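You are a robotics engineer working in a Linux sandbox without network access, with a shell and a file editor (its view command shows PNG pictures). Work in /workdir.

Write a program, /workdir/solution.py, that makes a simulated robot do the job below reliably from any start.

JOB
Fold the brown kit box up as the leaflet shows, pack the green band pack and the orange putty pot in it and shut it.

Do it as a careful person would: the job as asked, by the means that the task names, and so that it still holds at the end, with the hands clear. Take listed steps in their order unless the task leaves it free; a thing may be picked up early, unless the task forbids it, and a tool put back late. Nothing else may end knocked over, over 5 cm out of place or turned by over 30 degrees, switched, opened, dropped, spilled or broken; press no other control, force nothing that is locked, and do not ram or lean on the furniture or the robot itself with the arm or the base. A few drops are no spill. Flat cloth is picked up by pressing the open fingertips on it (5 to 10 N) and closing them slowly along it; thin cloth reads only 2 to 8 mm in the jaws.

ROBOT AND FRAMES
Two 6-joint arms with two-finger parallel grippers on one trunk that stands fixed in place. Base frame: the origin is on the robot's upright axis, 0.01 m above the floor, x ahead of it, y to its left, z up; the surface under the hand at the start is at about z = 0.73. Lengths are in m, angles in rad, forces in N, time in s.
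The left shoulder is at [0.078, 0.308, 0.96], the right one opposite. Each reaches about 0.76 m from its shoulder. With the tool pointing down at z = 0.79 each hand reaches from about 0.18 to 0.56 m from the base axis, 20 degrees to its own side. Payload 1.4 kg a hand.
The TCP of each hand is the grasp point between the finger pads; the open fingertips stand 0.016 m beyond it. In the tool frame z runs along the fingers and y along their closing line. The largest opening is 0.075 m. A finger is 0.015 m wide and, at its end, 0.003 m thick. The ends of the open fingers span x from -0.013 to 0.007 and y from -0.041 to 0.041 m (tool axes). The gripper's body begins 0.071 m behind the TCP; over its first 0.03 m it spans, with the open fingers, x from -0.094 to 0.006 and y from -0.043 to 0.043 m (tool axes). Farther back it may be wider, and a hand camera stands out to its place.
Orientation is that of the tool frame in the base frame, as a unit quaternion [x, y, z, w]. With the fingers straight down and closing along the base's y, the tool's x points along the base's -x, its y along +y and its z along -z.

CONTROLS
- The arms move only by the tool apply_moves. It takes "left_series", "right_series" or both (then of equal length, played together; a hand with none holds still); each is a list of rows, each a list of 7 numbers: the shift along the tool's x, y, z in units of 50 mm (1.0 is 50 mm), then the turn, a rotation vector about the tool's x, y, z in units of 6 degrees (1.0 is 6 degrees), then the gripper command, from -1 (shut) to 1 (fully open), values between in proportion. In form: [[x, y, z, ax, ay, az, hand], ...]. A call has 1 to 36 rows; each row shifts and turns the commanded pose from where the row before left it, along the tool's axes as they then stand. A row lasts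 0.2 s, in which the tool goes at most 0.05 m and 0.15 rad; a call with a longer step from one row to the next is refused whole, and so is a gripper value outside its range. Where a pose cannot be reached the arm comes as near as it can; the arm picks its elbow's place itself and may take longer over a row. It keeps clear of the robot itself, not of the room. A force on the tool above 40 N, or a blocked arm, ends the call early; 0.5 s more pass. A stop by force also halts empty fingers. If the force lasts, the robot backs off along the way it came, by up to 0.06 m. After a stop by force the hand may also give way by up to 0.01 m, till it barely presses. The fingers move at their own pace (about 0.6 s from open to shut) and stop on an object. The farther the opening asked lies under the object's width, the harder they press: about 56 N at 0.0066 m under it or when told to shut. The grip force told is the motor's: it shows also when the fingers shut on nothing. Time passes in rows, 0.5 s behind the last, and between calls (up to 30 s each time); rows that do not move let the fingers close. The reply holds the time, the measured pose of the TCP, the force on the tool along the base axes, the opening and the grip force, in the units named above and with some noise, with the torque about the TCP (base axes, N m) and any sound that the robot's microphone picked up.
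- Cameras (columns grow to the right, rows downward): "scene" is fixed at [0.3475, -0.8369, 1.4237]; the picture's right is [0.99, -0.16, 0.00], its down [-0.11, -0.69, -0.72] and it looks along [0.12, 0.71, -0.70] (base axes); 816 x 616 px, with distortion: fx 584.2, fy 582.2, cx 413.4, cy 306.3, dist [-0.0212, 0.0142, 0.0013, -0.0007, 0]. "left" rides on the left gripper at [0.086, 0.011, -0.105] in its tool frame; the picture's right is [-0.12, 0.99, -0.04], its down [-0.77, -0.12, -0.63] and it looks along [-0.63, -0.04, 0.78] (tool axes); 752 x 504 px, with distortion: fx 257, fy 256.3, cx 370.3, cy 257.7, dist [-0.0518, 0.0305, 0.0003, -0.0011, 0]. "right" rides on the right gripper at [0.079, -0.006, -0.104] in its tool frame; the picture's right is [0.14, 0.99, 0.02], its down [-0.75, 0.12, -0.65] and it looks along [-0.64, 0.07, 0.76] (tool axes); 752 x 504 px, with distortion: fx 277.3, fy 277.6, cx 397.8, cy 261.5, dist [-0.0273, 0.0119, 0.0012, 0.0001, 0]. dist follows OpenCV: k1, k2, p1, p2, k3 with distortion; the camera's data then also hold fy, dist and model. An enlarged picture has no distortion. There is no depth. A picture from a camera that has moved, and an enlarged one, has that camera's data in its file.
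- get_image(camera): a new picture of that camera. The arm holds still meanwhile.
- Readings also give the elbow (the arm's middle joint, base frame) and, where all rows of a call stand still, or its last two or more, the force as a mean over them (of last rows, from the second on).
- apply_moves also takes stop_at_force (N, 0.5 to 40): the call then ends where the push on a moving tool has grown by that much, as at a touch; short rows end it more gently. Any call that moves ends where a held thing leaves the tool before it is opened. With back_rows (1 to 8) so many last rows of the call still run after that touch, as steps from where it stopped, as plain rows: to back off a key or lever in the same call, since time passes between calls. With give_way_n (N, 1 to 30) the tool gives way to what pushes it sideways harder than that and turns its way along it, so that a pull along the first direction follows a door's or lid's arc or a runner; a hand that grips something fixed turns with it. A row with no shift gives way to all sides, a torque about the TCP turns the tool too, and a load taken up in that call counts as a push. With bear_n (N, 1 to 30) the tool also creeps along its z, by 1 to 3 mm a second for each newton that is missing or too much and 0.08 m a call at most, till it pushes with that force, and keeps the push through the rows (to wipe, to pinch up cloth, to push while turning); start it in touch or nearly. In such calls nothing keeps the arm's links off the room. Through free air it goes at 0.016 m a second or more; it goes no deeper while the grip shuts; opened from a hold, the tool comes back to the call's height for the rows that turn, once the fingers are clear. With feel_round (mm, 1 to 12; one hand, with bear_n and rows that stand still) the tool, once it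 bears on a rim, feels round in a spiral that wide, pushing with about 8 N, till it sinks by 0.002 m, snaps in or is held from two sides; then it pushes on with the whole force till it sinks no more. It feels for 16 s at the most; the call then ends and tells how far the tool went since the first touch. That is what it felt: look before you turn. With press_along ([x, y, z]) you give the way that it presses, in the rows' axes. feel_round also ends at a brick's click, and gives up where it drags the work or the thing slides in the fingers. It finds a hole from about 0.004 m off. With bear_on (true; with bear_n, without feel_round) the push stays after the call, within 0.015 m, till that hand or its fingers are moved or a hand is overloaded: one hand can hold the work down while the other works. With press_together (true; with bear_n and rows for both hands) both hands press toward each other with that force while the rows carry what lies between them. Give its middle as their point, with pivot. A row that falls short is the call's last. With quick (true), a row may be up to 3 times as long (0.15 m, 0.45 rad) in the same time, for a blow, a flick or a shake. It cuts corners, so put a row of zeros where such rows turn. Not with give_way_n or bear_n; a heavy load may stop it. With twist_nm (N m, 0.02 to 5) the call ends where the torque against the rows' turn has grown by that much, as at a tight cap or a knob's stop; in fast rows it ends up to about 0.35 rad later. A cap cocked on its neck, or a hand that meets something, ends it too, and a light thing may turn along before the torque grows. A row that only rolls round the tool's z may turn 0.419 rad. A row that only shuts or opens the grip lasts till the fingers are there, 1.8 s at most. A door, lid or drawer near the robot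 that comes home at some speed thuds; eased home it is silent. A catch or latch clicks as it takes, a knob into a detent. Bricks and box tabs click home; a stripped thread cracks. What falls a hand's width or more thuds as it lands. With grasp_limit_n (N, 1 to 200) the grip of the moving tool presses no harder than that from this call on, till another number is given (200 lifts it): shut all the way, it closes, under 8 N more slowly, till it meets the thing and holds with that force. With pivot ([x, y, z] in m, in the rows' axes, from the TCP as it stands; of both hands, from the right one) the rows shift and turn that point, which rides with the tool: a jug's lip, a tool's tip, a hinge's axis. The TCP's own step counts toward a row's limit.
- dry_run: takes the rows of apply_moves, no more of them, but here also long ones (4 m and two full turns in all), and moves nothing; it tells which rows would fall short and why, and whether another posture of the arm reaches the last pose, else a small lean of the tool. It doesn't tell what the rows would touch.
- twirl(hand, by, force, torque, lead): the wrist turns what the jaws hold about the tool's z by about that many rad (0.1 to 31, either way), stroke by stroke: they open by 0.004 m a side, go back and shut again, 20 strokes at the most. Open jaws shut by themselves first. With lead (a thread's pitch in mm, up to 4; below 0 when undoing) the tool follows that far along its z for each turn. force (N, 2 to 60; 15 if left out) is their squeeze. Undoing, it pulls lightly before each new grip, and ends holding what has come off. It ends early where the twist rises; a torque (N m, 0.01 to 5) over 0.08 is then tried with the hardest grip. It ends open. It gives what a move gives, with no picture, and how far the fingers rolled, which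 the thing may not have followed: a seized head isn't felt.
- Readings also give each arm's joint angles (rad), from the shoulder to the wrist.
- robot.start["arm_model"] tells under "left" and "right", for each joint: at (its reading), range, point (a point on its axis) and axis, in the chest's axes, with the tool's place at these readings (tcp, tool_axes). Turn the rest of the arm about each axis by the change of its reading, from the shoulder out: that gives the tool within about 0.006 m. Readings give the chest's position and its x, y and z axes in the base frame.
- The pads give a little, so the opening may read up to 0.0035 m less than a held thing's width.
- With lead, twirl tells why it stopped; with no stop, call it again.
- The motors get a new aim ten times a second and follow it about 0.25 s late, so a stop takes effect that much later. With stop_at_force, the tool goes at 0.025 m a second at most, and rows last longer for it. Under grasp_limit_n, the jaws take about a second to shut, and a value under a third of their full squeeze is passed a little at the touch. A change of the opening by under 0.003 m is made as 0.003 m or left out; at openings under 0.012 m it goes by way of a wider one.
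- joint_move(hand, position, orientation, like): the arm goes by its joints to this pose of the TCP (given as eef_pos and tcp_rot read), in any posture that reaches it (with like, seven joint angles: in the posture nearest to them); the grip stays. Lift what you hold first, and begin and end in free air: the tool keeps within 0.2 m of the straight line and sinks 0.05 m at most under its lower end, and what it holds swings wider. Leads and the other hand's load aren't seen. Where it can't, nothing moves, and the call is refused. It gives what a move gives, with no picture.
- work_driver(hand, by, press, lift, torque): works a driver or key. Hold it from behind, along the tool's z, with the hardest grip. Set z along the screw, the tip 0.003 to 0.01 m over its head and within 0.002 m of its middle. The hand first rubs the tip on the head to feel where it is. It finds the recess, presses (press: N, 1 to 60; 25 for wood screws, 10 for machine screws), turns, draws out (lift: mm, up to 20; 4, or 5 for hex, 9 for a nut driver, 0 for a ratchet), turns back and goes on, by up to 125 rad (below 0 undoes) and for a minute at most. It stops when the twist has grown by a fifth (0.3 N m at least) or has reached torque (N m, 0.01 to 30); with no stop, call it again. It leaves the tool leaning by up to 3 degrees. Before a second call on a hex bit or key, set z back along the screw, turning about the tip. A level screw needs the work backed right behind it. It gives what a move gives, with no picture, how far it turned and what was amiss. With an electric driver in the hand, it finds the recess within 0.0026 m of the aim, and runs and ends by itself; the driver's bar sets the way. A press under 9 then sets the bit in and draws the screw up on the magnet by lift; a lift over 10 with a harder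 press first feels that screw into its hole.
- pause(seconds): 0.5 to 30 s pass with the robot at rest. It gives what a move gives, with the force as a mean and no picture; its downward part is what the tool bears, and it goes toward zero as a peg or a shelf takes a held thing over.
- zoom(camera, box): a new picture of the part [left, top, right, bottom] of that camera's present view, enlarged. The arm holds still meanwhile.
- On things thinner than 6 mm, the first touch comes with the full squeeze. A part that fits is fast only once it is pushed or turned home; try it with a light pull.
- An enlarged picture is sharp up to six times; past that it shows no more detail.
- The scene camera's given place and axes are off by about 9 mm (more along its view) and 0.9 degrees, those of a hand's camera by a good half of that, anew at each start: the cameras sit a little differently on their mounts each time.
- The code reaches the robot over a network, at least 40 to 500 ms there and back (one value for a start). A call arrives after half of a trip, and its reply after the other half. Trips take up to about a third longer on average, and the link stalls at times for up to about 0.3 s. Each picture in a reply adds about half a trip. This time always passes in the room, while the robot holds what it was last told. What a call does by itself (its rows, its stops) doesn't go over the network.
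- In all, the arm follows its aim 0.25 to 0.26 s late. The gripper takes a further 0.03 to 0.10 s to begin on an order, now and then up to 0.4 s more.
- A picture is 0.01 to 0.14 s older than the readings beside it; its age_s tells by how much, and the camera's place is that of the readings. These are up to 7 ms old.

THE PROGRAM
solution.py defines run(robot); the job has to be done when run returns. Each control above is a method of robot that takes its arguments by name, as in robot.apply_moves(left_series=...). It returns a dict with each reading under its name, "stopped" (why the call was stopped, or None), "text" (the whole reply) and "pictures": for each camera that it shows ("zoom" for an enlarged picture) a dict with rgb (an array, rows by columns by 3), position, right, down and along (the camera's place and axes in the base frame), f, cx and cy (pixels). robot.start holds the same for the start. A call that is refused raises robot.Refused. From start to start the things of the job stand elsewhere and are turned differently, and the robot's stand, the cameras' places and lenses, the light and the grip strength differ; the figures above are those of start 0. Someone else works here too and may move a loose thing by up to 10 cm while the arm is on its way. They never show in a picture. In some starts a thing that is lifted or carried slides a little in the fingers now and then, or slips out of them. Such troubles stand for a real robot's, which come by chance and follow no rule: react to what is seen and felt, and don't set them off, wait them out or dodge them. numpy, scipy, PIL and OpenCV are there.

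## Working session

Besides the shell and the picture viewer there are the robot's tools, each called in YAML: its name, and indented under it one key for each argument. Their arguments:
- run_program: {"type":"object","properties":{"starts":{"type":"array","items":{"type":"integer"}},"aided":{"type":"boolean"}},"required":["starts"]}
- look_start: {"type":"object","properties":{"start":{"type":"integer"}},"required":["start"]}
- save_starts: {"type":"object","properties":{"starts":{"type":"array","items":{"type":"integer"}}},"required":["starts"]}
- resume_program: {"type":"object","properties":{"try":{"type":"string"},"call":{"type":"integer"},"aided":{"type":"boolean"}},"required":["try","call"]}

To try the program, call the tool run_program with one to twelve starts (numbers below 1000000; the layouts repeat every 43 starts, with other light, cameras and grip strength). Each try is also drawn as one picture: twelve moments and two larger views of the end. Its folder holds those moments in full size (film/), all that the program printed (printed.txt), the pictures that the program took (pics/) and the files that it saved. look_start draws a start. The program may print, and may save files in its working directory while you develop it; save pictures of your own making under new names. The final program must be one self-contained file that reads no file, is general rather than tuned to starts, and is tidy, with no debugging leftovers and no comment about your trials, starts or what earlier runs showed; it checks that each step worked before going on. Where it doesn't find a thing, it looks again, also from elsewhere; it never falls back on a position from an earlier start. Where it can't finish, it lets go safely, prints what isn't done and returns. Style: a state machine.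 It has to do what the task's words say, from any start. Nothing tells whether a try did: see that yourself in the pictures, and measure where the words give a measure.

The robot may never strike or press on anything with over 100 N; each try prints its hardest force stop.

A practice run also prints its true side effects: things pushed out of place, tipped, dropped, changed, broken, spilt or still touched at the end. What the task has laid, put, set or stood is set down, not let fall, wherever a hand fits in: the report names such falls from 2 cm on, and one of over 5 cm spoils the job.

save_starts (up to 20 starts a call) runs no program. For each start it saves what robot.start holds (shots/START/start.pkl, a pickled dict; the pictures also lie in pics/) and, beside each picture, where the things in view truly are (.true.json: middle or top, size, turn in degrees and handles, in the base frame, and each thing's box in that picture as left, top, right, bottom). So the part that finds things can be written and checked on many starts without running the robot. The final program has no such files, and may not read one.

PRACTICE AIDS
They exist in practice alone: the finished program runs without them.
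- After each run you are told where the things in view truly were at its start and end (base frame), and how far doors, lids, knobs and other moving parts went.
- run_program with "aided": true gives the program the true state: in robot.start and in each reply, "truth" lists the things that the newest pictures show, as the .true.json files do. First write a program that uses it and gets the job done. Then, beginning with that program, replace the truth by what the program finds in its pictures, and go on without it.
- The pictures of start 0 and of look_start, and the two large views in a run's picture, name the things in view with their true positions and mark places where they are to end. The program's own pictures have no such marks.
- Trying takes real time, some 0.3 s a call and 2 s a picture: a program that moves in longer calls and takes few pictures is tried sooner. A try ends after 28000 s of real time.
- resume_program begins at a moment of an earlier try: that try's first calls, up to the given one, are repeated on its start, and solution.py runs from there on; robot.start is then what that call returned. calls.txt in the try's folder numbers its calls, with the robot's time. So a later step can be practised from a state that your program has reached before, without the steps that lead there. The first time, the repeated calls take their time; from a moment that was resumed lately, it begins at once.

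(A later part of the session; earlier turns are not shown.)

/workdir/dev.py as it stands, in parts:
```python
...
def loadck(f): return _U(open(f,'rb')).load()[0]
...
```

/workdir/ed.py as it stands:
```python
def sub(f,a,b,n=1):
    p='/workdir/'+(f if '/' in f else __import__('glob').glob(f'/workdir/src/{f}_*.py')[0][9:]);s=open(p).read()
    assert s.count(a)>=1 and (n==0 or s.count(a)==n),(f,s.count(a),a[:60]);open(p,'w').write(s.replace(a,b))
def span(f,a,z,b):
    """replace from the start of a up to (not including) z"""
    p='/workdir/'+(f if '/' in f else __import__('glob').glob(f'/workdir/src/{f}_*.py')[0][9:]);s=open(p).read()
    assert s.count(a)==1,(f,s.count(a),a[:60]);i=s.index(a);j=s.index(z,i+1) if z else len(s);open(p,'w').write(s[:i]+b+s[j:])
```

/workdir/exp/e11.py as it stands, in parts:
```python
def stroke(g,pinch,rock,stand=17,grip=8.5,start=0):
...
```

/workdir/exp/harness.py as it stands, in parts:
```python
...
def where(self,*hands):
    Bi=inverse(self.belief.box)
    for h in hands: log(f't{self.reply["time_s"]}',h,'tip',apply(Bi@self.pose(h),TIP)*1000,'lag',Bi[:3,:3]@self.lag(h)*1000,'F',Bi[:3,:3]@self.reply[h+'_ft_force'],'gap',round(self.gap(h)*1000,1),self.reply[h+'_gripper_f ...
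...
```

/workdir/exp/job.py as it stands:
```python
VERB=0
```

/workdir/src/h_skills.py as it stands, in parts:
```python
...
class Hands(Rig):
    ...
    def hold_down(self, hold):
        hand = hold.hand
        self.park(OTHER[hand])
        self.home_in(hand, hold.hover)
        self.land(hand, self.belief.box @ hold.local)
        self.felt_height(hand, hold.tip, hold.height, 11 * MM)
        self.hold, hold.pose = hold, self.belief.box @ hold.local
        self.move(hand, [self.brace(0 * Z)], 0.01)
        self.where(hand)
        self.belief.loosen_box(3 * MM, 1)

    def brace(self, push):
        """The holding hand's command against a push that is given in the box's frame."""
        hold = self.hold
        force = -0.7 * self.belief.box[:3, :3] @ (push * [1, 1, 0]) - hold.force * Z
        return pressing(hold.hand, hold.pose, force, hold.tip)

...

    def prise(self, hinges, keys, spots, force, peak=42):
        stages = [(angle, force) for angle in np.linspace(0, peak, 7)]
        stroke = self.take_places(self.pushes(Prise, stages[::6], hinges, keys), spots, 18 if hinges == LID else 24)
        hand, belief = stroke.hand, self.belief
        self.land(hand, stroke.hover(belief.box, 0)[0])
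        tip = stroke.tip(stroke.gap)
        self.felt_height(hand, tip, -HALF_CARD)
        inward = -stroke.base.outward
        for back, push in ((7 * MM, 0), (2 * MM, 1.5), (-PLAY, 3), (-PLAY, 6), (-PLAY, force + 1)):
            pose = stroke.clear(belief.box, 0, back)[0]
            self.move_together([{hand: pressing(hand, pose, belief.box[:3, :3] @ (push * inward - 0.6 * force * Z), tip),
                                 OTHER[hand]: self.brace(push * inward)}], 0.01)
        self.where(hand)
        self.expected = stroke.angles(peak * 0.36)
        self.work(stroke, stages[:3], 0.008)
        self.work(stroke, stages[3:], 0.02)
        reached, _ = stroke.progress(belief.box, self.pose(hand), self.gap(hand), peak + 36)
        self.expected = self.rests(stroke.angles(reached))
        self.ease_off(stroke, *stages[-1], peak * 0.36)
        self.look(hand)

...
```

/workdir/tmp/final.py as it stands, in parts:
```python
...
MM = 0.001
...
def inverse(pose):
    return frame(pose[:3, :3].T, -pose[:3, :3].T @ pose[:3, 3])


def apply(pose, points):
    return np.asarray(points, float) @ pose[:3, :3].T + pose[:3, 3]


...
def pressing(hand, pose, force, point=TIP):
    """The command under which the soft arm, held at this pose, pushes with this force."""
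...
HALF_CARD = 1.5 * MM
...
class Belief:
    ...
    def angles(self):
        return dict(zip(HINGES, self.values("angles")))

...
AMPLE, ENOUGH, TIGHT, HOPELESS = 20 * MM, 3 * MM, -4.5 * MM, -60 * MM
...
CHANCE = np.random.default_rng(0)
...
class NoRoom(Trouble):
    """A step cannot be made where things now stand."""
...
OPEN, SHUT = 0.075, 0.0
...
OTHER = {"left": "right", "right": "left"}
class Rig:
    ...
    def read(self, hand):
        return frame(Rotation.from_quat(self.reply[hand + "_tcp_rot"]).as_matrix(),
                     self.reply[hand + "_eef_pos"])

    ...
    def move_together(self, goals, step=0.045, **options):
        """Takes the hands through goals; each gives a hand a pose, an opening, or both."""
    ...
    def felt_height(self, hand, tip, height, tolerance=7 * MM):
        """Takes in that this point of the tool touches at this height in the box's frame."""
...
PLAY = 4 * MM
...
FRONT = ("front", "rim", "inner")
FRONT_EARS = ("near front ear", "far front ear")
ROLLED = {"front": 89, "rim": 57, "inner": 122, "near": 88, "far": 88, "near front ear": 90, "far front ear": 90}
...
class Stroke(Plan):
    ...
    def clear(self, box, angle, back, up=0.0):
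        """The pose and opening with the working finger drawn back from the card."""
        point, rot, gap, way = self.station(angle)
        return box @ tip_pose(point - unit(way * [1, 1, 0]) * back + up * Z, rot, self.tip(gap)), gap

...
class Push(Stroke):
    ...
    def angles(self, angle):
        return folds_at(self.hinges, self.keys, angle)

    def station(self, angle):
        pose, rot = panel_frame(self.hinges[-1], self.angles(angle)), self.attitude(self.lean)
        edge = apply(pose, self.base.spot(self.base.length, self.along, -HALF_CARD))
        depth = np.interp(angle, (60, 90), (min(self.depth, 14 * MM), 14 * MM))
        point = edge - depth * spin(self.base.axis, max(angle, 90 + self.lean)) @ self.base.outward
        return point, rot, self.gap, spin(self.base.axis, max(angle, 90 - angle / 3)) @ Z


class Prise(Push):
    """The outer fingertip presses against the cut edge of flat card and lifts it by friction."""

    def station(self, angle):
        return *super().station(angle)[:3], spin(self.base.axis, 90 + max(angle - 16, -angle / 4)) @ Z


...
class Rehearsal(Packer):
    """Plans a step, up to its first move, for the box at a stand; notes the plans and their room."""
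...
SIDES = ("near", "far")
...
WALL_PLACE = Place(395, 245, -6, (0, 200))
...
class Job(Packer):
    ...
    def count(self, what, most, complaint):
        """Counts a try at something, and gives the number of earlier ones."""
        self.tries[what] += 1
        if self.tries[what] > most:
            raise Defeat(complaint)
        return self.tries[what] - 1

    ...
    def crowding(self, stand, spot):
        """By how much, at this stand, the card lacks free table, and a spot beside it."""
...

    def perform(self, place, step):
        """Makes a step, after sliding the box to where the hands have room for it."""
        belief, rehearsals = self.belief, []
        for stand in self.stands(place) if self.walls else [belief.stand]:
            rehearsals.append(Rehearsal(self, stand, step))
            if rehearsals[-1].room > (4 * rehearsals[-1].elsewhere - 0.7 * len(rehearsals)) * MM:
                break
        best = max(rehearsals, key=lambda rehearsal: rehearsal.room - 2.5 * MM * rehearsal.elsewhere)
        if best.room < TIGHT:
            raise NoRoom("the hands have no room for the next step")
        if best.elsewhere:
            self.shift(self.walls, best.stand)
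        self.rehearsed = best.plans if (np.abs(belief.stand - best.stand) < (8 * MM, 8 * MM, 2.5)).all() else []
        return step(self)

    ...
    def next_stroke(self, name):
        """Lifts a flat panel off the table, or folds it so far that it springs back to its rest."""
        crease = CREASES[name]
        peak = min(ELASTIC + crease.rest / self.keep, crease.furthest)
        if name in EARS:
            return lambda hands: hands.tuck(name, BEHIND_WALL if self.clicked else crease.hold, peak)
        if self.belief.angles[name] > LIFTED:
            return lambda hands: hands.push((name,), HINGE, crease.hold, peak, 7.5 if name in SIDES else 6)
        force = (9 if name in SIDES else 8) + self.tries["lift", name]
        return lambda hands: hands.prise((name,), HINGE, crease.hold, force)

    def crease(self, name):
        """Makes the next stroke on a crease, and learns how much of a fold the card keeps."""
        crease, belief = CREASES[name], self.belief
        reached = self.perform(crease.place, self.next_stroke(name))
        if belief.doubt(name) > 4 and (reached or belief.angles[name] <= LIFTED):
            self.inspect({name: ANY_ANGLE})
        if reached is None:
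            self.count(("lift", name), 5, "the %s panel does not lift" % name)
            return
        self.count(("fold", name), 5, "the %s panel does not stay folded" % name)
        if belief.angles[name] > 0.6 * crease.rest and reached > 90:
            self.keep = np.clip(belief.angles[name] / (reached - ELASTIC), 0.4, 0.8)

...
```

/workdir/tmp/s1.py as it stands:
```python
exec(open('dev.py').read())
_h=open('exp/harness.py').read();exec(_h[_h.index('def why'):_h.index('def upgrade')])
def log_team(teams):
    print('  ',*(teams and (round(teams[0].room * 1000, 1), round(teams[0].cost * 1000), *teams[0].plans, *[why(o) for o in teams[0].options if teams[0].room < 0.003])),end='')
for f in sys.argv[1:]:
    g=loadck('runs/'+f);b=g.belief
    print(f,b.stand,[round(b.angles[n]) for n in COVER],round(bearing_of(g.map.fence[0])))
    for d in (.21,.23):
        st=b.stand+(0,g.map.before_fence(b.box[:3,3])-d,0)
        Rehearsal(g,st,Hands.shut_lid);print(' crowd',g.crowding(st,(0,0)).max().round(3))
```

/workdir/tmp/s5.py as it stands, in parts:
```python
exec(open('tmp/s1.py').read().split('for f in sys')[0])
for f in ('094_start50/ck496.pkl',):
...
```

```bash
cd /workdir && sed -n '1,175p' src/i_table.py; grep -n "class Rehearsal" -A45 src/j_pack.py | cut -d- -f2-
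```

```text
# ----------------------------------------------------------------------------
# The table from above
# ----------------------------------------------------------------------------

CELL = 4 * MM
SHADOW = PLATFORM[0][1] + 0.025
CORNER = np.array([-0.1, -0.8, 0])
GRID = CORNER + np.stack(np.mgrid[:260, :350, :1], -1)[:, :, 0] * CELL


def painted(shapes, size=GRID.shape[:2], corner=CORNER):
    """A map with the convex hulls of these sets of points filled in."""
    out = np.zeros(size, np.float32)
    for points in shapes:
        cells = np.round((points - corner)[:, 1::-1] / CELL * 16).astype(np.int32)
        cv2.fillConvexPoly(out, cv2.convexHull(cells), 1, shift=4)
    return out


def grown(area, distance):
    return cv2.distanceTransform((area == 0).astype(np.uint8), cv2.DIST_L2, 5) * CELL <= distance


class Overhead:
    """A view laid onto a level plane, with its colours as logarithms relative to the table's."""

    def __init__(self, belief, view, height=0.0):
        camera = belief.camera(view)[0]
        self.eye, self.level = camera[:3, 3], belief.box[2, 3] + height
        points = apply(inverse(camera), GRID + self.level * Z)
        pixels = view.pixels(points)
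        self.seen = view.inside(pixels) & (sample(view.hidden, pixels) == 0)
        self.seen &= np.abs(points[..., :2]).max(-1) < 1.6 * points[..., 2]
        self.seen &= np.linalg.norm(points, axis=-1) < 3 * (self.eye[2] - self.level)
        colour = np.log(sample(view.smooth, pixels))
        self.colour = colour - self.table_colour(colour)
        self.warmth = self.colour[..., 0] - self.colour[..., 2]

    def table_colour(self, colour):
        """The usual colour of the brighter parts before the robot."""
        middle = colour[self.seen & (np.linalg.norm(GRID - (0.5, -0.25, 0), axis=-1) < 0.3)]
        if not len(middle):
            return np.zeros(3)
        return np.median(middle[middle[:, 2] > np.percentile(middle[:, 2], 92) - 0.25], 0)

    def card(self):
        """From 1 where it shows card to -1 where it shows something else."""
        return (np.clip(np.minimum(self.warmth - 0.2, 0.8 - self.warmth) / 0.07, -1, 1) * self.seen).astype(np.float32)

    def cast(self, points):
        """Where points appear on the plane."""
        rays = points - self.eye
        return self.eye + rays * ((self.level - self.eye[2]) / np.minimum(rays[:, 2:], -0.03))


def locate_box(belief, views, turns, folds):
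    """Searches the table for the box, folded in one of the expected ways; gives how well it matches, up to 1."""
    overheads = [Overhead(belief, view) for view in views]
    half, centre = 100, belief.box[:3, 3]
    cards = [np.pad(overhead.card(), half) for overhead in overheads]
    best = -np.inf,
    for yaw, (angles, _) in itertools.product(belief.yaw + turns, guesses(belief.angles, folds)):
        shapes = [apply(frame(spin(Z, yaw), centre), outline) for outline in outlines({**belief.angles, **angles})]
        masks = [painted(map(overhead.cast, shapes), (2 * half + 1,) * 2, centre - half * CELL) for overhead in overheads]
        scores = sum(cv2.matchTemplate(card, mask, cv2.TM_CCORR) for card, mask in zip(cards, masks))
        if scores.max() > best[0]:
            best = scores.max(), yaw, np.unravel_index(scores.argmax(), scores.shape), masks
    score, yaw, (row, column), masks = best
    seen = sum((np.abs(card[row:row + 2 * half + 1, column:column + 2 * half + 1]) * mask).sum()
               for card, mask in zip(cards, masks))
    belief.expect_box(*GRID[row, column, :2], (yaw + 180) % 360 - 180, 12 * MM, 3)
    return score / (seen + 300)


def table_colours(belief, views):
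    """The colours that the views show on the table, masked where they do not see it."""
    overheads = [Overhead(belief, view) for view in views]
    return np.ma.array([o.colour for o in overheads], mask=[np.dstack([~o.seen] * 3) for o in overheads])


def cloth_on_flap(belief, views):
    """The points of the flat flap on which something of a cold colour lies."""
    warmth = np.ma.median(table_colours(belief, views), 0).filled(0) @ (1, 0, -1)
    cold = cv2.morphologyEx((warmth < -0.3).astype(np.uint8), cv2.MORPH_OPEN, np.ones((3, 3))) > 0
    return GRID[cold & grown(painted([apply(belief.box, PANELS["flap"].outline)]), CELL)]


def prism(points, low, high):
    return np.vstack([np.asarray(points) * [1, 1, 0] + level * Z for level in (low, high)])


class TableMap:
    """What surrounds the flat blank: the table's near edge, the instruments on its left, and loose things."""

    def __init__(self, belief, views):
        colours = table_colours(belief, views)
        colour = np.ma.median(colours, 0).data
        warmth = colour[..., 0] - colour[..., 2]
        self.centre = belief.box[:3, 3]
        blank = painted(apply(belief.box, outline) for outline in outlines({}))
        seen = ~colours.mask.all((0, 3))
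        self.known = seen & ~grown(blank, 6 * MM)
        self.dark = (colour.mean(2) < -0.4) & (warmth > -0.4) & (GRID[..., 0] > SHADOW)
        self.fence = self.border(90, 14)
        self.brink = self.border(bearing_of(self.fence[0]) + 90, 4)
        within = (self.support(GRID) > 0.02) & (self.before_fence(GRID) > 8 * MM) & (GRID[..., 0] > SHADOW)
        within &= np.linalg.norm((GRID - self.centre)[..., :2], axis=-1) < 0.53
        things = (np.abs(warmth - 0.07) > 0.14) | (colours.mean(3).max(0).filled(0) < -0.5)
        things = (np.where(self.known, things, warmth < -0.2) & seen & within).astype(np.uint8)
        things = cv2.morphologyEx(things, cv2.MORPH_OPEN, np.ones((3, 3)))
        table = self.centre[2]
        self.pieces = {}
        for number, contour in enumerate(cv2.findContours(things, cv2.RETR_EXTERNAL, cv2.CHAIN_APPROX_NONE)[0]):
            columns, rows = cv2.convexHull(contour)[:, 0].T
            hull = GRID[rows, columns]
            if 100 < cv2.contourArea(contour) and np.linalg.norm(hull - (0.42, -0.2, 0), axis=1).min() < 0.42:
                area = (painted([hull]) > 0) & (things > 0)
                heap = np.median(colour[area]) < -0.55 and np.median(warmth[area]) < -0.3
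                self.pieces["cloth" if heap else "flat", number] = prism(hull, 0, table + (0.07 if heap else 0.01))
        taken = painted(self.pieces.values()) + (self.before_fence(GRID) < 0) > 0
        outside, inside = (cv2.distanceTransform(area.astype(np.uint8), cv2.DIST_L2, 5) for area in (~taken, taken))
        self.spare = (outside - inside) * CELL
        for (way, distance), start, height in ((self.fence, 10 * MM, 0.125), (self.brink, 0, 0)):
            corners = [way * (distance + depth) + np.cross(way, Z) * along for depth in (start, 1) for along in (-1, 1)]
            self.pieces["border", height] = prism(corners, 0, table + height)

    def border(self, bearing, play):
        """The straight line, roughly across this bearing, at which the bright table ends: its normal and distance."""
        best = 0.2, 0.3 + self.centre @ heading(bearing), tuple(heading(bearing))
        near = self.known & (np.abs((GRID - self.centre) @ heading(bearing + 90)) < 0.33)
        for way in map(heading, bearing + np.arange(-play, play + 0.1, 0.5)):
            bins = np.clip(((GRID - self.centre)[near] @ way / CELL).astype(int), 0, 120)
            share = np.bincount(bins, self.dark[near], 121) / (np.bincount(bins, minlength=121) + 4)
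            rise = np.correlate(share, [-0.1] * 6 + [-0.2] * 2 + [0.5] * 2) - 0.002 * np.arange(112)
            step = rise[15:].argmax() + 15
            best = max(best, (rise[step], (step + 8) * CELL + self.centre @ way, tuple(way)))
        return np.array(best[2]), best[1]

    def clearance(self, points):
        return sample(self.spare, (points - CORNER)[..., 1::-1] / CELL)

    def support(self, points):
        """How far points are within the table's near edge."""
        return self.brink[1] - points @ self.brink[0]

    def before_fence(self, points):
        return self.fence[1] - points @ self.fence[0]


# ----------------------------------------------------------------------------
# The things to be packed
# ----------------------------------------------------------------------------

ROUND = np.array([heading(angle) for angle in range(5, 360, 10)])
MAT = 10 * MM


class Item:
    """A flat thing of a strong colour; its pose is that of the middle of its underside."""

    def __init__(self, name, size, corner, edge, tint, berths):
        self.name, self.size, self.tint = name, np.array(size) * MM, np.array(tint)
        self.round = size[0] == size[1]
        core, rises = np.sign(ROUND) * (self.size / 2 - corner * MM), np.radians([0, 45, 90])
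        self.body = np.vstack([prism(core + ROUND * (corner - edge + edge * np.sin(rise)) * MM, low, self.size[2] - low)
                               for rise, low in zip(rises, edge * (1 - np.cos(rises)) * MM)])
        self.bulk = self.body + 4 * MM * np.sign(self.body - self.body.mean(0))
        self.berths = [frame(spin(Z, yaw), (sx * x * MM, sy * y * MM, 0)) for x, y, yaw in berths
                       for sx in (1, -1) for sy in (1, -1)]
        self.pose, self.grip, self.packed = None, None, None
        self.fallen, self.leaning = False, False

    @property
290:class Rehearsal(Packer):
    """Plans a step, up to its first move, for the box at a stand; notes the plans and their room."""

    def __init__(self, hands, stand, step):
        vars(self).update(vars(hands), belief=copy.deepcopy(hands.belief), stand=stand, plans=[], room=np.inf)
        self.elsewhere = (stand != hands.belief.stand).any()
        if self.elsewhere:
            self.hold = None
            self.belief.expect_box(*stand, MM, 1)
        with contextlib.suppress(Trouble):
            step(self)

    def choose(self, *search):
        room, plans = roomiest(*search)
        self.room = min(self.room, room)
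        self.plans.append(plans)
        return plans or self.travel()

    @property
    def strain(self):
        return sum(plan.cost for plans in self.plans for plan in plans or ()) - 20 * min(self.room, ENOUGH)

    def travel(self, *_):
        raise Trouble("a rehearsal makes no moves")

    move = travel
```

View /workdir/tmp/m.png

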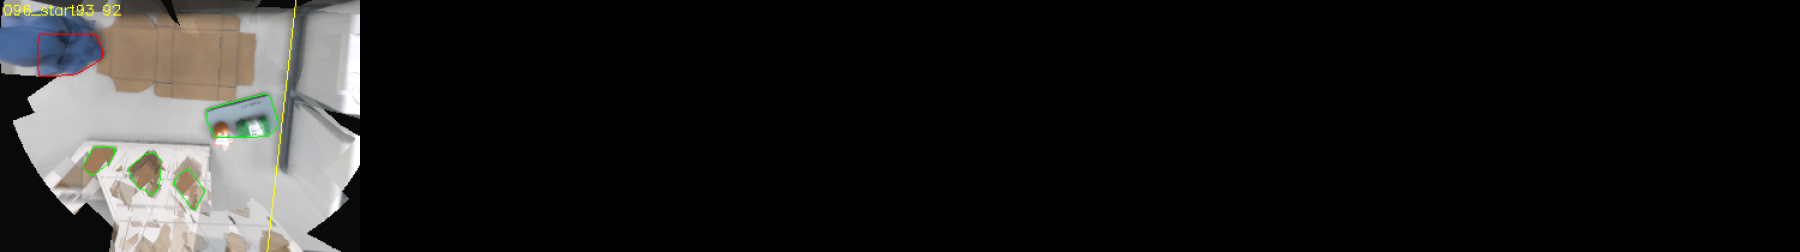

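```bash
cd /workdir && mkdir -p old/src096 && cp src/*.py old/src096/ && cat > tmp/f27.py <<'E'
from ed import *
sub('g','''    """The outer fingertip presses against the cut edge of flat card and lifts it by friction."""

''','''    """The outer fingertip, steadiest at its stop, presses against the cut edge of flat card and lifts it by friction."""

    def __init__(self, *choices):
        super().__init__(*choices)
        self.cost += 0.3 * (OPEN - self.gap)

''')
span('h','''        tip = stroke.tip(stroke.gap)
        self.felt_height(hand, tip, -HALF_CARD)''','''        self.where(hand)
        self.expected = stroke.angles(peak * 0.36)''','''        self.felt_height(hand, stroke.tip(stroke.gap), -HALF_CARD)
        self.close_in(stroke, force)
''')
sub('h','''    def prise(self, hinges''','''    def close_in(self, stroke, force):
        """Slides the fingertip over the table against the card's edge; where it sticks, it bears down less."""
        hand, box, tip, inward = stroke.hand, self.belief.box, stroke.tip(stroke.gap), -stroke.base.outward
        steps = [(back, push, 0.6 * force) for back, push in ((7 * MM, 0), (2 * MM, 1.5), (-PLAY, 3), (-PLAY, 6))]
        for back, push, down in steps + [(-PLAY, force + 1, down) for down in (0.6 * force, 1, -3, -7)]:
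            pose = stroke.clear(box, 0, back)[0]
            self.move_together([{hand: pressing(hand, pose, box[:3, :3] @ (push * inward - down * Z), tip),
                                 OTHER[hand]: self.brace(push * inward)}], 0.01)
            beyond = apply(inverse(box) @ self.pose(hand), tip) - stroke.station(0)[0]
            log('beyond', push, round(down), round(beyond @ inward * 1000, 1), round(beyond[2] * 1000, 1))
            if push > force and (beyond @ inward > 0 or beyond[2] > 1.5 * MM):
                return

    def prise(self, hinges''')
sub('k','''        force = (9 if name in SIDES else 8) + self.tries["lift", name]
''','''        force = min((8 if name == "flap" else 9) + self.tries["lift", name], 14)
''')
sub('k','''self.count(("lift", name), 5,''','''self.count(("lift", name), 8,''')
sub('k','''        if best.room < TIGHT:
            raise NoRoom("the hands have no room for the next step")
        if best.elsewhere:''','''        if best.room < TIGHT and self.walls:
            best = self.edge_out(best, place, step)
        if best.room < TIGHT:
            raise NoRoom("the hands have no room for the next step")
        if best.elsewhere:''')
sub('k','''    def perform(self, place, step):''','''    def edge_out(self, best, place, step):
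        """Searches round the best rehearsal's stand for more room, letting the card brush what lies beside it."""
        def merit(rehearsal):
            return min(rehearsal.room, 0) - self.crowding(rehearsal.stand, place.spot).sum() / 8

        for _ in range(40):
            stand = best.stand + CHANCE.normal(0, (12 * MM, 20 * MM, 5))
            if best.room < TIGHT / 2 and self.crowding(stand, place.spot).max() < 24 * MM:
                best = max(best, Rehearsal(self, stand, step), key=merit)
                log('edged', (best.stand * [1000, 1000, 1]).round(), round(best.room * 1000, 1), round(self.crowding(best.stand, place.spot).max() * 1000))
        return best

    def perform(self, place, step):''')
E
PYTHONPATH=. python3 tmp/f27.py && diff old/src096/h_skills.py src/h_skills.py; ./mk exp/job.py; cat > tmp/s6.py <<'E'
exec(open('tmp/s1.py').read().split('for f in sys')[0])
import time
def log_team(t): pass
log=print
g=loadck('runs/096_start93/ck290.pkl');b=g.belief
st=g.next_stroke('near front ear')
for k in range(3):
    t=time.time();r=g.edge_out(Rehearsal(g,np.array((.353,-.146,6)),st),WALL_PLACE,st);print('=>',r.stand*(1000,1000,1),r.room,r.plans,round(time.time()-t))
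E
timeout 550 python3 tmp/s6.py | uniq
```

```text
165a166,178
>     def close_in(self, stroke, force):
>         """Slides the fingertip over the table against the card's edge; where it sticks, it bears down less."""
>         hand, box, tip, inward = stroke.hand, self.belief.box, stroke.tip(stroke.gap), -stroke.base.outward
>         steps = [(back, push, 0.6 * force) for back, push in ((7 * MM, 0), (2 * MM, 1.5), (-PLAY, 3), (-PLAY, 6))]
>         for back, push, down in steps + [(-PLAY, force + 1, down) for down in (0.6 * force, 1, -3, -7)]:
>             pose = stroke.clear(box, 0, back)[0]
>             self.move_together([{hand: pressing(hand, pose, box[:3, :3] @ (push * inward - down * Z), tip),
>                                  OTHER[hand]: self.brace(push * inward)}], 0.01)
>             beyond = apply(inverse(box) @ self.pose(hand), tip) - stroke.station(0)[0]
>             log('beyond', push, round(down), round(beyond @ inward * 1000, 1), round(beyond[2] * 1000, 1))
>             if push > force and (beyond @ inward > 0 or beyond[2] > 1.5 * MM):
>                 return
> 
171,177c184,185
<         tip = stroke.tip(stroke.gap)
<         self.felt_height(hand, tip, -HALF_CARD)
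<         inward = -stroke.base.outward
<         for back, push in ((7 * MM, 0), (2 * MM, 1.5), (-PLAY, 3), (-PLAY, 6), (-PLAY, force + 1)):
<             pose = stroke.clear(belief.box, 0, back)[0]
<             self.move_together([{hand: pressing(hand, pose, belief.box[:3, :3] @ (push * inward - 0.6 * force * Z), tip),
<                                  OTHER[hand]: self.brace(push * inward)}], 0.01)
---
>         self.felt_height(hand, stroke.tip(stroke.gap), -HALF_CARD)
>         self.close_in(stroke, force)
edged [ 353. -146.    6.] -5.0 5
edged [ 365. -157.    4.] -0.4 22
=> [ 365.47 -157.09    4.38] -0.00042545269762126 [[Tuck left near at0 f1 p25 t30 l-4 g40, Hold right [  37. -135.] lean [-0. -1.] x [-1.    0.02]]] 22
edged [ 353. -146.    6.] -5.1 5
edged [ 352. -139.    2.] -0.3 18
=> [ 351.58 -139.28    2.47] -0.00027715623378753683 [[Tuck left near at0 f1 p25 t30 l-2 g44, Hold right [  53. -200.] lean [ 0. -1.] x [-0.65  0.76]]] 33
edged [ 353. -146.    6.] -5.2 5
edged [ 354. -131.    7.] -3.4 12
edged [ 359. -153.    4.] -0.2 17
=> [ 358.7  -153.41    4.2 ] -0.0002224734126447369 [[Tuck left near at0 f1 p25 t30 l-2 g42, Hold right [  51. -167.] lean [-0. -1.] x [-0.3   0.95]]] 89
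```

```bash
cd /workdir && cat exp/job.py && ./mk exp/job.py && timeout 560 ./FK 7 10 2>&1 | cut -c1-250 | tail -30
```

```text
VERB=0
7 cpu218 t1164 n468 short0 shifts9
   #161 TROUBLE the left arm finds no free way
10 cpu65 t1125 n454 short0 shifts6
Prise-r-far:1(1) Tuck-r-far:2(1) Tuck-r-near:0(18) Prise-r-near:7(2) Poke-r-lid:2(1) 
Push-l-inner:0(1) Clasp-l-inner:0(1) Take-r-green:0(1) Take-r-green:1(1) 
```

run_program:
  starts: [93,86,131,132,133,134,137,139,144,146,147,148]
  aided: true

```text
start 93: the program ran to its end; ended at 2007 s after 850 calls; force stops 0; side effects: none; picture: runs/097_start93/film.png
truly, at the start (base frame, m): brown kit box middle [0.295, -0.149, 0.738], turned 176.0 degrees; green band pack middle [0.514, 0.027, 0.756], turned 102.0 degrees; brown kit box inside top [0.295, -0.15, 0.74], turned 176.0 degrees; orange putty pot middle [0.531, -0.071, 0.759], turned 116.0 degrees; red plug middle [0.212, 0.418, 0.754], turned -95.0 degrees; brown kit box left back ear middle [0.405, -0.264, 0.738], turned to -0.0 degrees (shut 90.0, open 0.0); black plug middle [0.208, 0.387, 0.754], turned 83.0 degrees; blue plug middle [0.215, 0.449, 0.754], turned 83.0 degrees; yellow plug middle [0.205, 0.357, 0.754], turned 83.0 degrees; brown kit box left lid wing middle [0.388, -0.37, 0.739], turned to -0.0 degrees (shut 90.0, open 0.0); green plug middle [0.202, 0.326, 0.754], turned 83.0 degrees; suction unit middle [0.29, 0.227, 0.795], turned 174.0 degrees; brown kit box back wall middle [0.288, -0.257, 0.738], turned to 0.0 degrees (shut 90.0, open 0.0); red lead middle [0.439, 0.393, 0.75]; blue lead middle [0.442, 0.424, 0.75]; black lead middle [0.436, 0.362, 0.75]
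truly, at the end (base frame, m): brown kit box middle [0.353, -0.085, 0.738], turned -174.0 degrees; blue plug middle [0.215, 0.449, 0.754], turned 83.0 degrees; blue shorts middle [0.254, -0.581, 0.769], its own corners (two of the hem, then the upper outer ends) [[0.207, -0.559, 0.738], [0.189, -0.687, 0.738], [0.293, -0.716, 0.741], [0.349, -0.581, 0.739]], the middle of its top edge [0.255, -0.662, 0.738], 19% lying open; blue lead middle [0.442, 0.424, 0.75]; suction unit middle [0.29, 0.227, 0.795], turned 174.0 degrees; electrotherapy board middle [0.429, 0.302, 0.742], turned 174.0 degrees; brown kit box right back ear middle [0.299, -0.17, 0.765], turned to 89.5 degrees (shut 90.0, open 0.0); brown kit box back wall middle [0.361, -0.167, 0.765], turned to 87.8 degrees (shut 90.0, open 0.0)
truly, parts that move: brown kit box left back ear turns from 90 (shut) to 0 (open) degrees: -0 at the start, -27 to 155.2 on the way, 89.5 at the end; brown kit box left lid wing turns from 90 (shut) to 0 (open) degrees: -0 at the start, -0 to 157.7 on the way, 92.3 at the end; brown kit box back wall turns from 90 (shut) to 0 (open) degrees: 0 at the start, -11.6 to 90.5 on the way, 87.8 at the end; brown kit box lid turns from 90 (shut) to 0 (open) degrees: 0.5 at the start, -5 to 94.7 on the way, 94.7 at the end; brown kit box left side turns from 90 (shut) to 0 (open) degrees: -0 at the start, -0 to 146 on the way, 90 at the end; brown kit box lid flap turns from 90 (shut) to 0 (open) degrees: 0.1 at the start, -4.8 to 116.9 on the way, 85.1 at the end; brown kit box right side turns from 90 (shut) to 0 (open) degrees: 0 at the start, 0 to 145.4 on the way, 89.7 at the end; brown kit box front wall turns from 90 (shut) to 0 (open) degrees: 0 at the start, 0 to 91.5 on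 the way, 89.5 at the end

start 86: the program ran to its end; ended at 1537 s after 769 calls; force stops 0; side effects: none; picture: runs/097_start86/film.png
truly, at the start (base frame, m): brown kit box middle [0.387, -0.178, 0.75], turned -168.0 degrees; green band pack middle [0.556, 0.026, 0.768], turned 94.0 degrees; brown kit box inside top [0.388, -0.18, 0.752], turned -168.0 degrees; orange putty pot middle [0.591, -0.101, 0.771], turned 96.0 degrees; suction unit middle [0.324, 0.179, 0.807], turned -179.0 degrees; brown kit box back wall middle [0.409, -0.284, 0.75], turned to 0.0 degrees (shut 90.0, open 0.0); brown kit box right back ear middle [0.294, -0.307, 0.75], turned to -0.0 degrees (shut 90.0, open 0.0); brown kit box right side middle [0.272, -0.202, 0.75], turned to -0.0 degrees (shut 90.0, open 0.0); brown kit box inner wall middle [0.354, -0.014, 0.75], turned to 0.0 degrees (shut 90.0, open 0.0); brown kit box wall top middle [0.36, -0.043, 0.75], turned to 0.0 degrees (shut 90.0, open 0.0); brown kit box right front ear middle [0.25, -0.097, 0.75], turned to 0.1 degrees (shut 90.0, open 0.0); green plug middle [0.225, 0.266, 0.766], turned 90.0 degrees; brown kit box front wall middle [0.366, -0.072, 0.75], turned to 0.1 degrees (shut 90.0, open 0.0); brown kit box lid middle [0.43, -0.385, 0.751], turned to 0.4 degrees (shut 90.0, open 0.0); brown kit box right lid wing middle [0.326, -0.41, 0.751], turned to -0.0 degrees (shut 90.0, open 0.0); brown kit box left back ear middle [0.525, -0.26, 0.75], turned to -0.0 degrees (shut 90.0, open 0.0)
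truly, at the end (base frame, m): brown kit box middle [0.398, -0.119, 0.75], turned -176.0 degrees; blue plug middle [0.223, 0.39, 0.766], turned 90.0 degrees; red plug middle [0.224, 0.359, 0.766], turned -88.0 degrees; black plug middle [0.224, 0.328, 0.766], turned 90.0 degrees; blue shorts middle [0.382, -0.627, 0.781], its own corners (two of the hem, then the upper outer ends) [[0.331, -0.611, 0.75], [0.332, -0.738, 0.75], [0.439, -0.755, 0.753], [0.474, -0.61, 0.752]], the middle of its top edge [0.395, -0.708, 0.75], 18% lying open; yellow plug middle [0.224, 0.297, 0.766], turned 90.0 degrees; blue lead middle [0.452, 0.393, 0.762]; green plug middle [0.225, 0.266, 0.766], turned 90.0 degrees; suction unit middle [0.324, 0.179, 0.807], turned -179.0 degrees; electrotherapy board middle [0.453, 0.27, 0.754], turned -179.0 degrees; brown kit box back wall middle [0.403, -0.201, 0.777], turned to 87.8 degrees (shut 90.0, open 0.0); brown kit box right lid wing middle [0.311, -0.129, 0.779], turned to 88.7 degrees (shut 90.0, open 0.0); brown kit box right side middle [0.306, -0.125, 0.777], turned to 90.3 degrees (shut 90.0, open 0.0); brown kit box lid middle [0.398, -0.126, 0.8], turned to 94.7 degrees (shut 90.0, open 0.0)
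truly, parts that move: brown kit box back wall turns from 90 (shut) to 0 (open) degrees: 0 at the start, -1.9 to 90.6 on the way, 87.8 at the end; brown kit box right back ear turns from 90 (shut) to 0 (open) degrees: -0 at the start, -11.1 to 156.1 on the way, 89.5 at the end; brown kit box right side turns from 90 (shut) to 0 (open) degrees: -0 at the start, -0 to 140 on the way, 90.3 at the end; brown kit box inner wall turns from 90 (shut) to 0 (open) degrees: 0 at the start, 0 to 118.6 on the way, 100.7 at the end; brown kit box wall top turns from 90 (shut) to 0 (open) degrees: 0 at the start, -0.3 to 81.3 on the way, 78.4 at the end; brown kit box right front ear turns from 90 (shut) to 0 (open) degrees: 0.1 at the start, -11.1 to 137.4 on the way, 89.6 at the end; brown kit box front wall turns from 90 (shut) to 0 (open) degrees: 0.1 at the start, 0 to 93.4 on the way, 89.6 at the end; brown kit box lid turns from 90 (shut) to 0 (open) degrees: 0.4 at the start, -2 to 94.7 on the way, 94.7 at the end

start 131: the program ran to its end; ended at 1500 s after 755 calls; force stops 0; side effects: none; picture: runs/097_start131/film.png
truly, at the start (base frame, m): brown kit box middle [0.436, -0.22, 0.747], turned -158.0 degrees; green band pack middle [0.61, 0.029, 0.764], turned -65.0 degrees; brown kit box inside top [0.436, -0.222, 0.749], turned -158.0 degrees; orange putty pot middle [0.621, -0.087, 0.767], turned -177.0 degrees; blue plug middle [0.227, 0.376, 0.762], turned 93.0 degrees; brown kit box right side middle [0.326, -0.264, 0.747], turned to 0.0 degrees (shut 90.0, open 0.0); red plug middle [0.229, 0.345, 0.762], turned -85.0 degrees; brown kit box right front ear middle [0.286, -0.164, 0.747], turned to 0.3 degrees (shut 90.0,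 open 0.0); black plug middle [0.231, 0.314, 0.762], turned 93.0 degrees; yellow plug middle [0.233, 0.283, 0.762], turned 93.0 degrees; brown kit box front wall middle [0.396, -0.12, 0.747], turned to 0.1 degrees (shut 90.0, open 0.0); green plug middle [0.235, 0.253, 0.762], turned 93.0 degrees; blue lead middle [0.455, 0.391, 0.758]; brown kit box wall top middle [0.384, -0.092, 0.747], turned to 0.0 degrees (shut 90.0, open 0.0); brown kit box right back ear middle [0.366, -0.364, 0.748], turned to 0.3 degrees (shut 90.0, open 0.0); red lead middle [0.457, 0.36, 0.758]
truly, at the end (base frame, m): brown kit box middle [0.383, -0.11, 0.747], turned 174.0 degrees; blue plug middle [0.227, 0.376, 0.762], turned 93.0 degrees; blue lead middle [0.455, 0.391, 0.758]; blue shorts middle [0.433, -0.628, 0.778], its own corners (two of the hem, then the upper outer ends) [[0.383, -0.624, 0.747], [0.397, -0.743, 0.747], [0.506, -0.748, 0.751], [0.522, -0.598, 0.749]], the middle of its top edge [0.457, -0.706, 0.747], 19% lying open; red lead middle [0.457, 0.36, 0.758]; black lead middle [0.459, 0.328, 0.758]; brown kit box right back ear middle [0.313, -0.181, 0.774], turned to 90.1 degrees (shut 90.0, open 0.0); brown kit box back wall middle [0.374, -0.192, 0.774], turned to 87.4 degrees (shut 90.0, open 0.0); suction unit middle [0.339, 0.171, 0.804], turned -176.0 degrees; electrotherapy board middle [0.463, 0.269, 0.75], turned -176.0 degrees; brown kit box lid middle [0.383, -0.117, 0.806], turned to 88.4 degrees (shut 90.0, open 0.0); brown kit box right lid wing middle [0.298, -0.103, 0.786], turned to 94.3 degrees (shut 90.0, open 0.0); brown kit box right side middle [0.292, -0.1, 0.774], turned to 89.8 degrees (shut 90.0, open 0.0)
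truly, parts that move: brown kit box right side turns from 90 (shut) to 0 (open) degrees: 0 at the start, 0 to 146.7 on the way, 89.8 at the end; brown kit box right front ear turns from 90 (shut) to 0 (open) degrees: 0.3 at the start, -27.9 to 125.4 on the way, 89.6 at the end; brown kit box front wall turns from 90 (shut) to 0 (open) degrees: 0.1 at the start, 0 to 93.7 on the way, 89.5 at the end; brown kit box wall top turns from 90 (shut) to 0 (open) degrees: 0 at the start, -0.3 to 88.7 on the way, 87 at the end; brown kit box right back ear turns from 90 (shut) to 0 (open) degrees: 0.3 at the start, -27.9 to 165 on the way, 90.1 at the end; brown kit box inner wall turns from 90 (shut) to 0 (open) degrees: 0 at the start, 0 to 111.5 on the way, 92.2 at the end; brown kit box back wall turns from 90 (shut) to 0 (open) degrees: 0.3 at the start, -1.4 to 90.7 on the way, 87.4 at the end; brown kit box left side turns from 90 (shut) to 0 (open) degrees: -0 at the start, -0 to 143.2 on the way, 89.3 at the end

start 132: the program ran to its end; ended at 1461 s after 733 calls; force stops 0; side effects: none; picture: runs/097_start132/film.png
truly, at the start (base frame, m): brown kit box middle [0.425, -0.093, 0.746], turned 150.0 degrees; green band pack middle [0.636, 0.085, 0.764], turned -70.0 degrees; brown kit box inside top [0.425, -0.095, 0.748], turned 150.0 degrees; orange putty pot middle [0.671, -0.005, 0.767], turned -156.0 degrees; suction unit middle [0.417, 0.237, 0.803], turned -178.0 degrees; brown kit box right front ear middle [0.377, 0.059, 0.746], turned to -0.0 degrees (shut 90.0, open 0.0); brown kit box right side middle [0.323, -0.035, 0.746], turned to 0.0 degrees (shut 90.0, open 0.0); brown kit box right back ear middle [0.269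, -0.128, 0.746], turned to 0.0 degrees (shut 90.0, open 0.0); brown kit box back wall middle [0.371, -0.187, 0.746], turned to -0.0 degrees (shut 90.0, open 0.0); brown kit box right lid wing middle [0.225, -0.226, 0.746], turned to 0.0 degrees (shut 90.0, open 0.0); brown kit box lid middle [0.32, -0.277, 0.746], turned to -0.0 degrees (shut 90.0, open 0.0); green plug middle [0.315, 0.321, 0.762], turned 92.0 degrees; brown kit box wall top middle [0.494, 0.026, 0.746], turned to -0.0 degrees (shut 90.0, open 0.0); brown kit box front wall middle [0.479, 0.0, 0.746], turned to -0.0 degrees (shut 90.0, open 0.0); brown kit box inner wall middle [0.509, 0.052, 0.746], turned to -0.0 degrees (shut 90.0, open 0.0); yellow plug middle [0.313, 0.352, 0.762], turned 91.0 degrees
truly, at the end (base frame, m): brown kit box middle [0.391, -0.06, 0.746], turned -178.0 degrees; blue plug middle [0.309, 0.445, 0.762], turned 91.0 degrees; red plug middle [0.311, 0.413, 0.762], turned -87.0 degrees; blue shorts middle [0.494, -0.565, 0.778], its own corners (two of the hem, then the upper outer ends) [[0.443, -0.559, 0.746], [0.454, -0.678, 0.746], [0.563, -0.686, 0.75], [0.582, -0.536, 0.748]], the middle of its top edge [0.516, -0.643, 0.746], 19% lying open; suction unit middle [0.417, 0.237, 0.803], turned -178.0 degrees; blue lead middle [0.538, 0.454, 0.758]; red lead middle [0.539, 0.423, 0.758]; electrotherapy board middle [0.543, 0.332, 0.75], turned -178.0 degrees; brown kit box back wall middle [0.394, -0.142, 0.773], turned to 88.2 degrees (shut 90.0, open 0.0)
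truly, parts that move: brown kit box right front ear turns from 90 (shut) to 0 (open) degrees: -0 at the start, -36.1 to 138.1 on the way, 89.6 at the end; brown kit box right side turns from 90 (shut) to 0 (open) degrees: 0 at the start, 0 to 148.7 on the way, 90.2 at the end; brown kit box right back ear turns from 90 (shut) to 0 (open) degrees: 0 at the start, -36 to 166.8 on the way, 91.2 at the end; brown kit box back wall turns from 90 (shut) to 0 (open) degrees: -0 at the start, -1.5 to 90.6 on the way, 88.2 at the end; brown kit box right lid wing turns from 90 (shut) to 0 (open) degrees: 0 at the start, 0 to 165.5 on the way, 96.8 at the end; brown kit box lid turns from 90 (shut) to 0 (open) degrees: -0 at the start, -0 to 94.3 on the way, 94.3 at the end; brown kit box wall top turns from 90 (shut) to 0 (open) degrees: -0 at the start, -0 to 80.9 on the way, 75.7 at the end; brown kit box front wall turns from 90 (shut) to 0 (open) degrees: -0 at the start, -0 to 92.5 on the way, 89.7 at the end

start 133: the program ran to its end; ended at 1669 s after 811 calls; force stops 0; side effects: none; picture: runs/097_start133/film.png
truly, at the start (base frame, m): brown kit box middle [0.43, -0.198, 0.737], turned -163.0 degrees; green band pack middle [0.607, 0.01, 0.754], turned -83.0 degrees; brown kit box inside top [0.43, -0.2, 0.738], turned -163.0 degrees; orange putty pot middle [0.64, -0.081, 0.757], turned -60.0 degrees; brown kit box right side middle [0.317, -0.234, 0.737], turned to 0.0 degrees (shut 90.0, open 0.0); brown kit box right back ear middle [0.35, -0.336, 0.737], turned to 0.0 degrees (shut 90.0, open 0.0); blue plug middle [0.235, 0.346, 0.752], turned 92.0 degrees; brown kit box back wall middle [0.462, -0.302, 0.737], turned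 to -0.0 degrees (shut 90.0, open 0.0); red plug middle [0.237, 0.315, 0.752], turned -86.0 degrees; brown kit box right front ear middle [0.285, -0.131, 0.737], turned to -0.0 degrees (shut 90.0, open 0.0); black plug middle [0.238, 0.284, 0.752], turned 92.0 degrees; brown kit box right lid wing middle [0.392, -0.435, 0.737], turned to 0.0 degrees (shut 90.0, open 0.0); brown kit box front wall middle [0.397, -0.095, 0.737], turned to -0.0 degrees (shut 90.0, open 0.0); yellow plug middle [0.24, 0.253, 0.752], turned 92.0 degrees; blue lead middle [0.463, 0.359, 0.748]; brown kit box wall top middle [0.388, -0.067, 0.737], turned to -0.0 degrees (shut 90.0, open 0.0)
truly, at the end (base frame, m): brown kit box middle [0.385, -0.13, 0.737], turned -177.0 degrees; blue lead middle [0.463, 0.359, 0.748]; blue shorts middle [0.436, -0.661, 0.768], its own corners (two of the hem, then the upper outer ends) [[0.384, -0.655, 0.736], [0.397, -0.774, 0.737], [0.506, -0.781, 0.74], [0.523, -0.63, 0.738]], the middle of its top edge [0.458, -0.738, 0.737], 19% lying open; brown kit box right back ear middle [0.327, -0.212, 0.763], turned to 90.1 degrees (shut 90.0, open 0.0); red lead middle [0.465, 0.328, 0.748]; brown kit box back wall middle [0.389, -0.212, 0.763], turned to 87.8 degrees (shut 90.0, open 0.0); black lead middle [0.467, 0.296, 0.748]; yellow lead middle [0.469, 0.266, 0.748]; suction unit middle [0.346, 0.14, 0.794], turned -177.0 degrees; brown kit box right lid wing middle [0.3, -0.139, 0.766], turned to 95.1 degrees (shut 90.0, open 0.0); green lead middle [0.47, 0.235, 0.748]; brown kit box right side middle [0.293, -0.135, 0.763], turned to 89.7 degrees (shut 90.0, open 0.0); brown kit box lid middle [0.385, -0.137, 0.786], turned to 94.6 degrees (shut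 90.0, open 0.0); electrotherapy board middle [0.47, 0.237, 0.74], turned -177.0 degrees
truly, parts that move: brown kit box right side turns from 90 (shut) to 0 (open) degrees: 0 at the start, 0 to 148.1 on the way, 89.7 at the end; brown kit box right back ear turns from 90 (shut) to 0 (open) degrees: 0 at the start, -33.6 to 155.1 on the way, 90.1 at the end; brown kit box back wall turns from 90 (shut) to 0 (open) degrees: -0 at the start, -1.5 to 90.6 on the way, 87.8 at the end; brown kit box right front ear turns from 90 (shut) to 0 (open) degrees: -0 at the start, -33.6 to 134.2 on the way, 89.6 at the end; brown kit box right lid wing turns from 90 (shut) to 0 (open) degrees: 0 at the start, 0 to 163.1 on the way, 95.1 at the end; brown kit box front wall turns from 90 (shut) to 0 (open) degrees: -0 at the start, -0 to 91.6 on the way, 89.5 at the end; brown kit box wall top turns from 90 (shut) to 0 (open) degrees: -0 at the start, -0.3 to 87.4 on the way, 85 at the end; brown kit box lid turns from 90 (shut) to 0 (open) degrees: 0 at the start, 0 to 94.7 on the way, 94.6 at the end

start 134: the program ran to its end; ended at 1416 s after 752 calls; force stops 0; side effects: none; picture: runs/097_start134/film.png
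truly, at the start (base frame, m): brown kit box middle [0.433, -0.054, 0.741], turned -155.0 degrees; green band pack middle [0.614, 0.173, 0.758], turned 96.0 degrees; brown kit box inside top [0.434, -0.055, 0.742], turned -155.0 degrees; orange putty pot middle [0.596, 0.072, 0.761], turned -12.0 degrees; suction unit middle [0.344, 0.324, 0.798], turned -175.0 degrees; brown kit box right lid wing middle [0.426, -0.294, 0.741], turned to 0.0 degrees (shut 90.0, open 0.0); brown kit box inner wall middle [0.363, 0.098, 0.741], turned to 0.0 degrees (shut 90.0, open 0.0); brown kit box right back ear middle [0.371, -0.201, 0.741], turned to 0.0 degrees (shut 90.0, open 0.0); brown kit box wall top middle [0.375, 0.072, 0.741], turned to 0.0 degrees (shut 90.0, open 0.0); brown kit box lid middle [0.522, -0.245, 0.741], turned to 0.0 degrees (shut 90.0, open 0.0); blue shorts middle [0.452, -0.475, 0.772], its own corners (two of the hem, then the upper outer ends) [[0.401, -0.47, 0.741], [0.417, -0.589, 0.741], [0.526, -0.593, 0.744], [0.54, -0.442, 0.743]], the middle of its top edge [0.477, -0.552, 0.741], 19% lying open; brown kit box front wall middle [0.388, 0.045, 0.741], turned to -0.0 degrees (shut 90.0, open 0.0); brown kit box lid flap middle [0.563, -0.335, 0.741], turned to 0.0 degrees (shut 90.0, open 0.0); brown kit box back wall middle [0.479, -0.152, 0.741], turned to -0.0 degrees (shut 90.0, open 0.0); brown kit box left front ear middle [0.495, 0.093, 0.741], turned to -0.0 degrees (shut 90.0, open 0.0); brown kit box right front ear middle [0.281, -0.006, 0.741], turned to -0.0 degrees (shut 90.0, open 0.0)
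truly, at the end (base frame, m): brown kit box middle [0.385, 0.039, 0.741], turned -179.0 degrees; brown kit box inside top [0.385, 0.037, 0.742], turned -179.0 degrees; red plug middle [0.231, 0.496, 0.756], turned -84.0 degrees; blue plug middle [0.229, 0.527, 0.756], turned 94.0 degrees; suction unit middle [0.344, 0.324, 0.798], turned -175.0 degrees; blue shorts middle [0.452, -0.475, 0.772], its own corners (two of the hem, then the upper outer ends) [[0.401, -0.47, 0.741], [0.417, -0.589, 0.741], [0.526, -0.593, 0.744], [0.54, -0.442, 0.743]], the middle of its top edge [0.477, -0.552, 0.741], 18% lying open; red lead middle [0.459, 0.515, 0.752]; blue lead middle [0.457, 0.546, 0.752]; electrotherapy board middle [0.467, 0.424, 0.744], turned -175.0 degrees; muscle stimulator middle [0.603, 0.345, 0.798], turned -175.0 degrees; brown kit box wall top middle [0.383, 0.117, 0.794], turned to 86.4 degrees (shut 90.0, open 0.0); brown kit box front wall middle [0.383, 0.12, 0.768], turned to 89.5 degrees (shut 90.0, open 0.0); brown kit box inner wall middle [0.383, 0.113, 0.768], turned to 92.8 degrees (shut 90.0, open 0.0); brown kit box lid flap middle [0.383, 0.109, 0.765], turned to 85.1 degrees (shut 90.0, open 0.0)
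truly, parts that move: brown kit box right lid wing turns from 90 (shut) to 0 (open) degrees: 0 at the start, 0 to 163.5 on the way, 94.7 at the end; brown kit box inner wall turns from 90 (shut) to 0 (open) degrees: 0 at the start, 0 to 122.3 on the way, 92.8 at the end; brown kit box right back ear turns from 90 (shut) to 0 (open) degrees: 0 at the start, -16.5 to 161.7 on the way, 89.6 at the end; brown kit box wall top turns from 90 (shut) to 0 (open) degrees: 0 at the start, -0.3 to 88.9 on the way, 86.4 at the end; brown kit box lid turns from 90 (shut) to 0 (open) degrees: 0 at the start, 0 to 94.7 on the way, 94.7 at the end; brown kit box front wall turns from 90 (shut) to 0 (open) degrees: -0 at the start, -0 to 95.2 on the way, 89.5 at the end; brown kit box lid flap turns from 90 (shut) to 0 (open) degrees: 0 at the start, 0 to 124.9 on the way, 85.1 at the end; brown kit box back wall turns from 90 (shut) to 0 (open) degrees: -0 at the start, -0.8 to 90.6 on the way, 87.8 at the end

start 137: the program ran to its end; ended at 1784 s after 851 calls; force stops 0; side effects: none; picture: runs/097_start137/film.png
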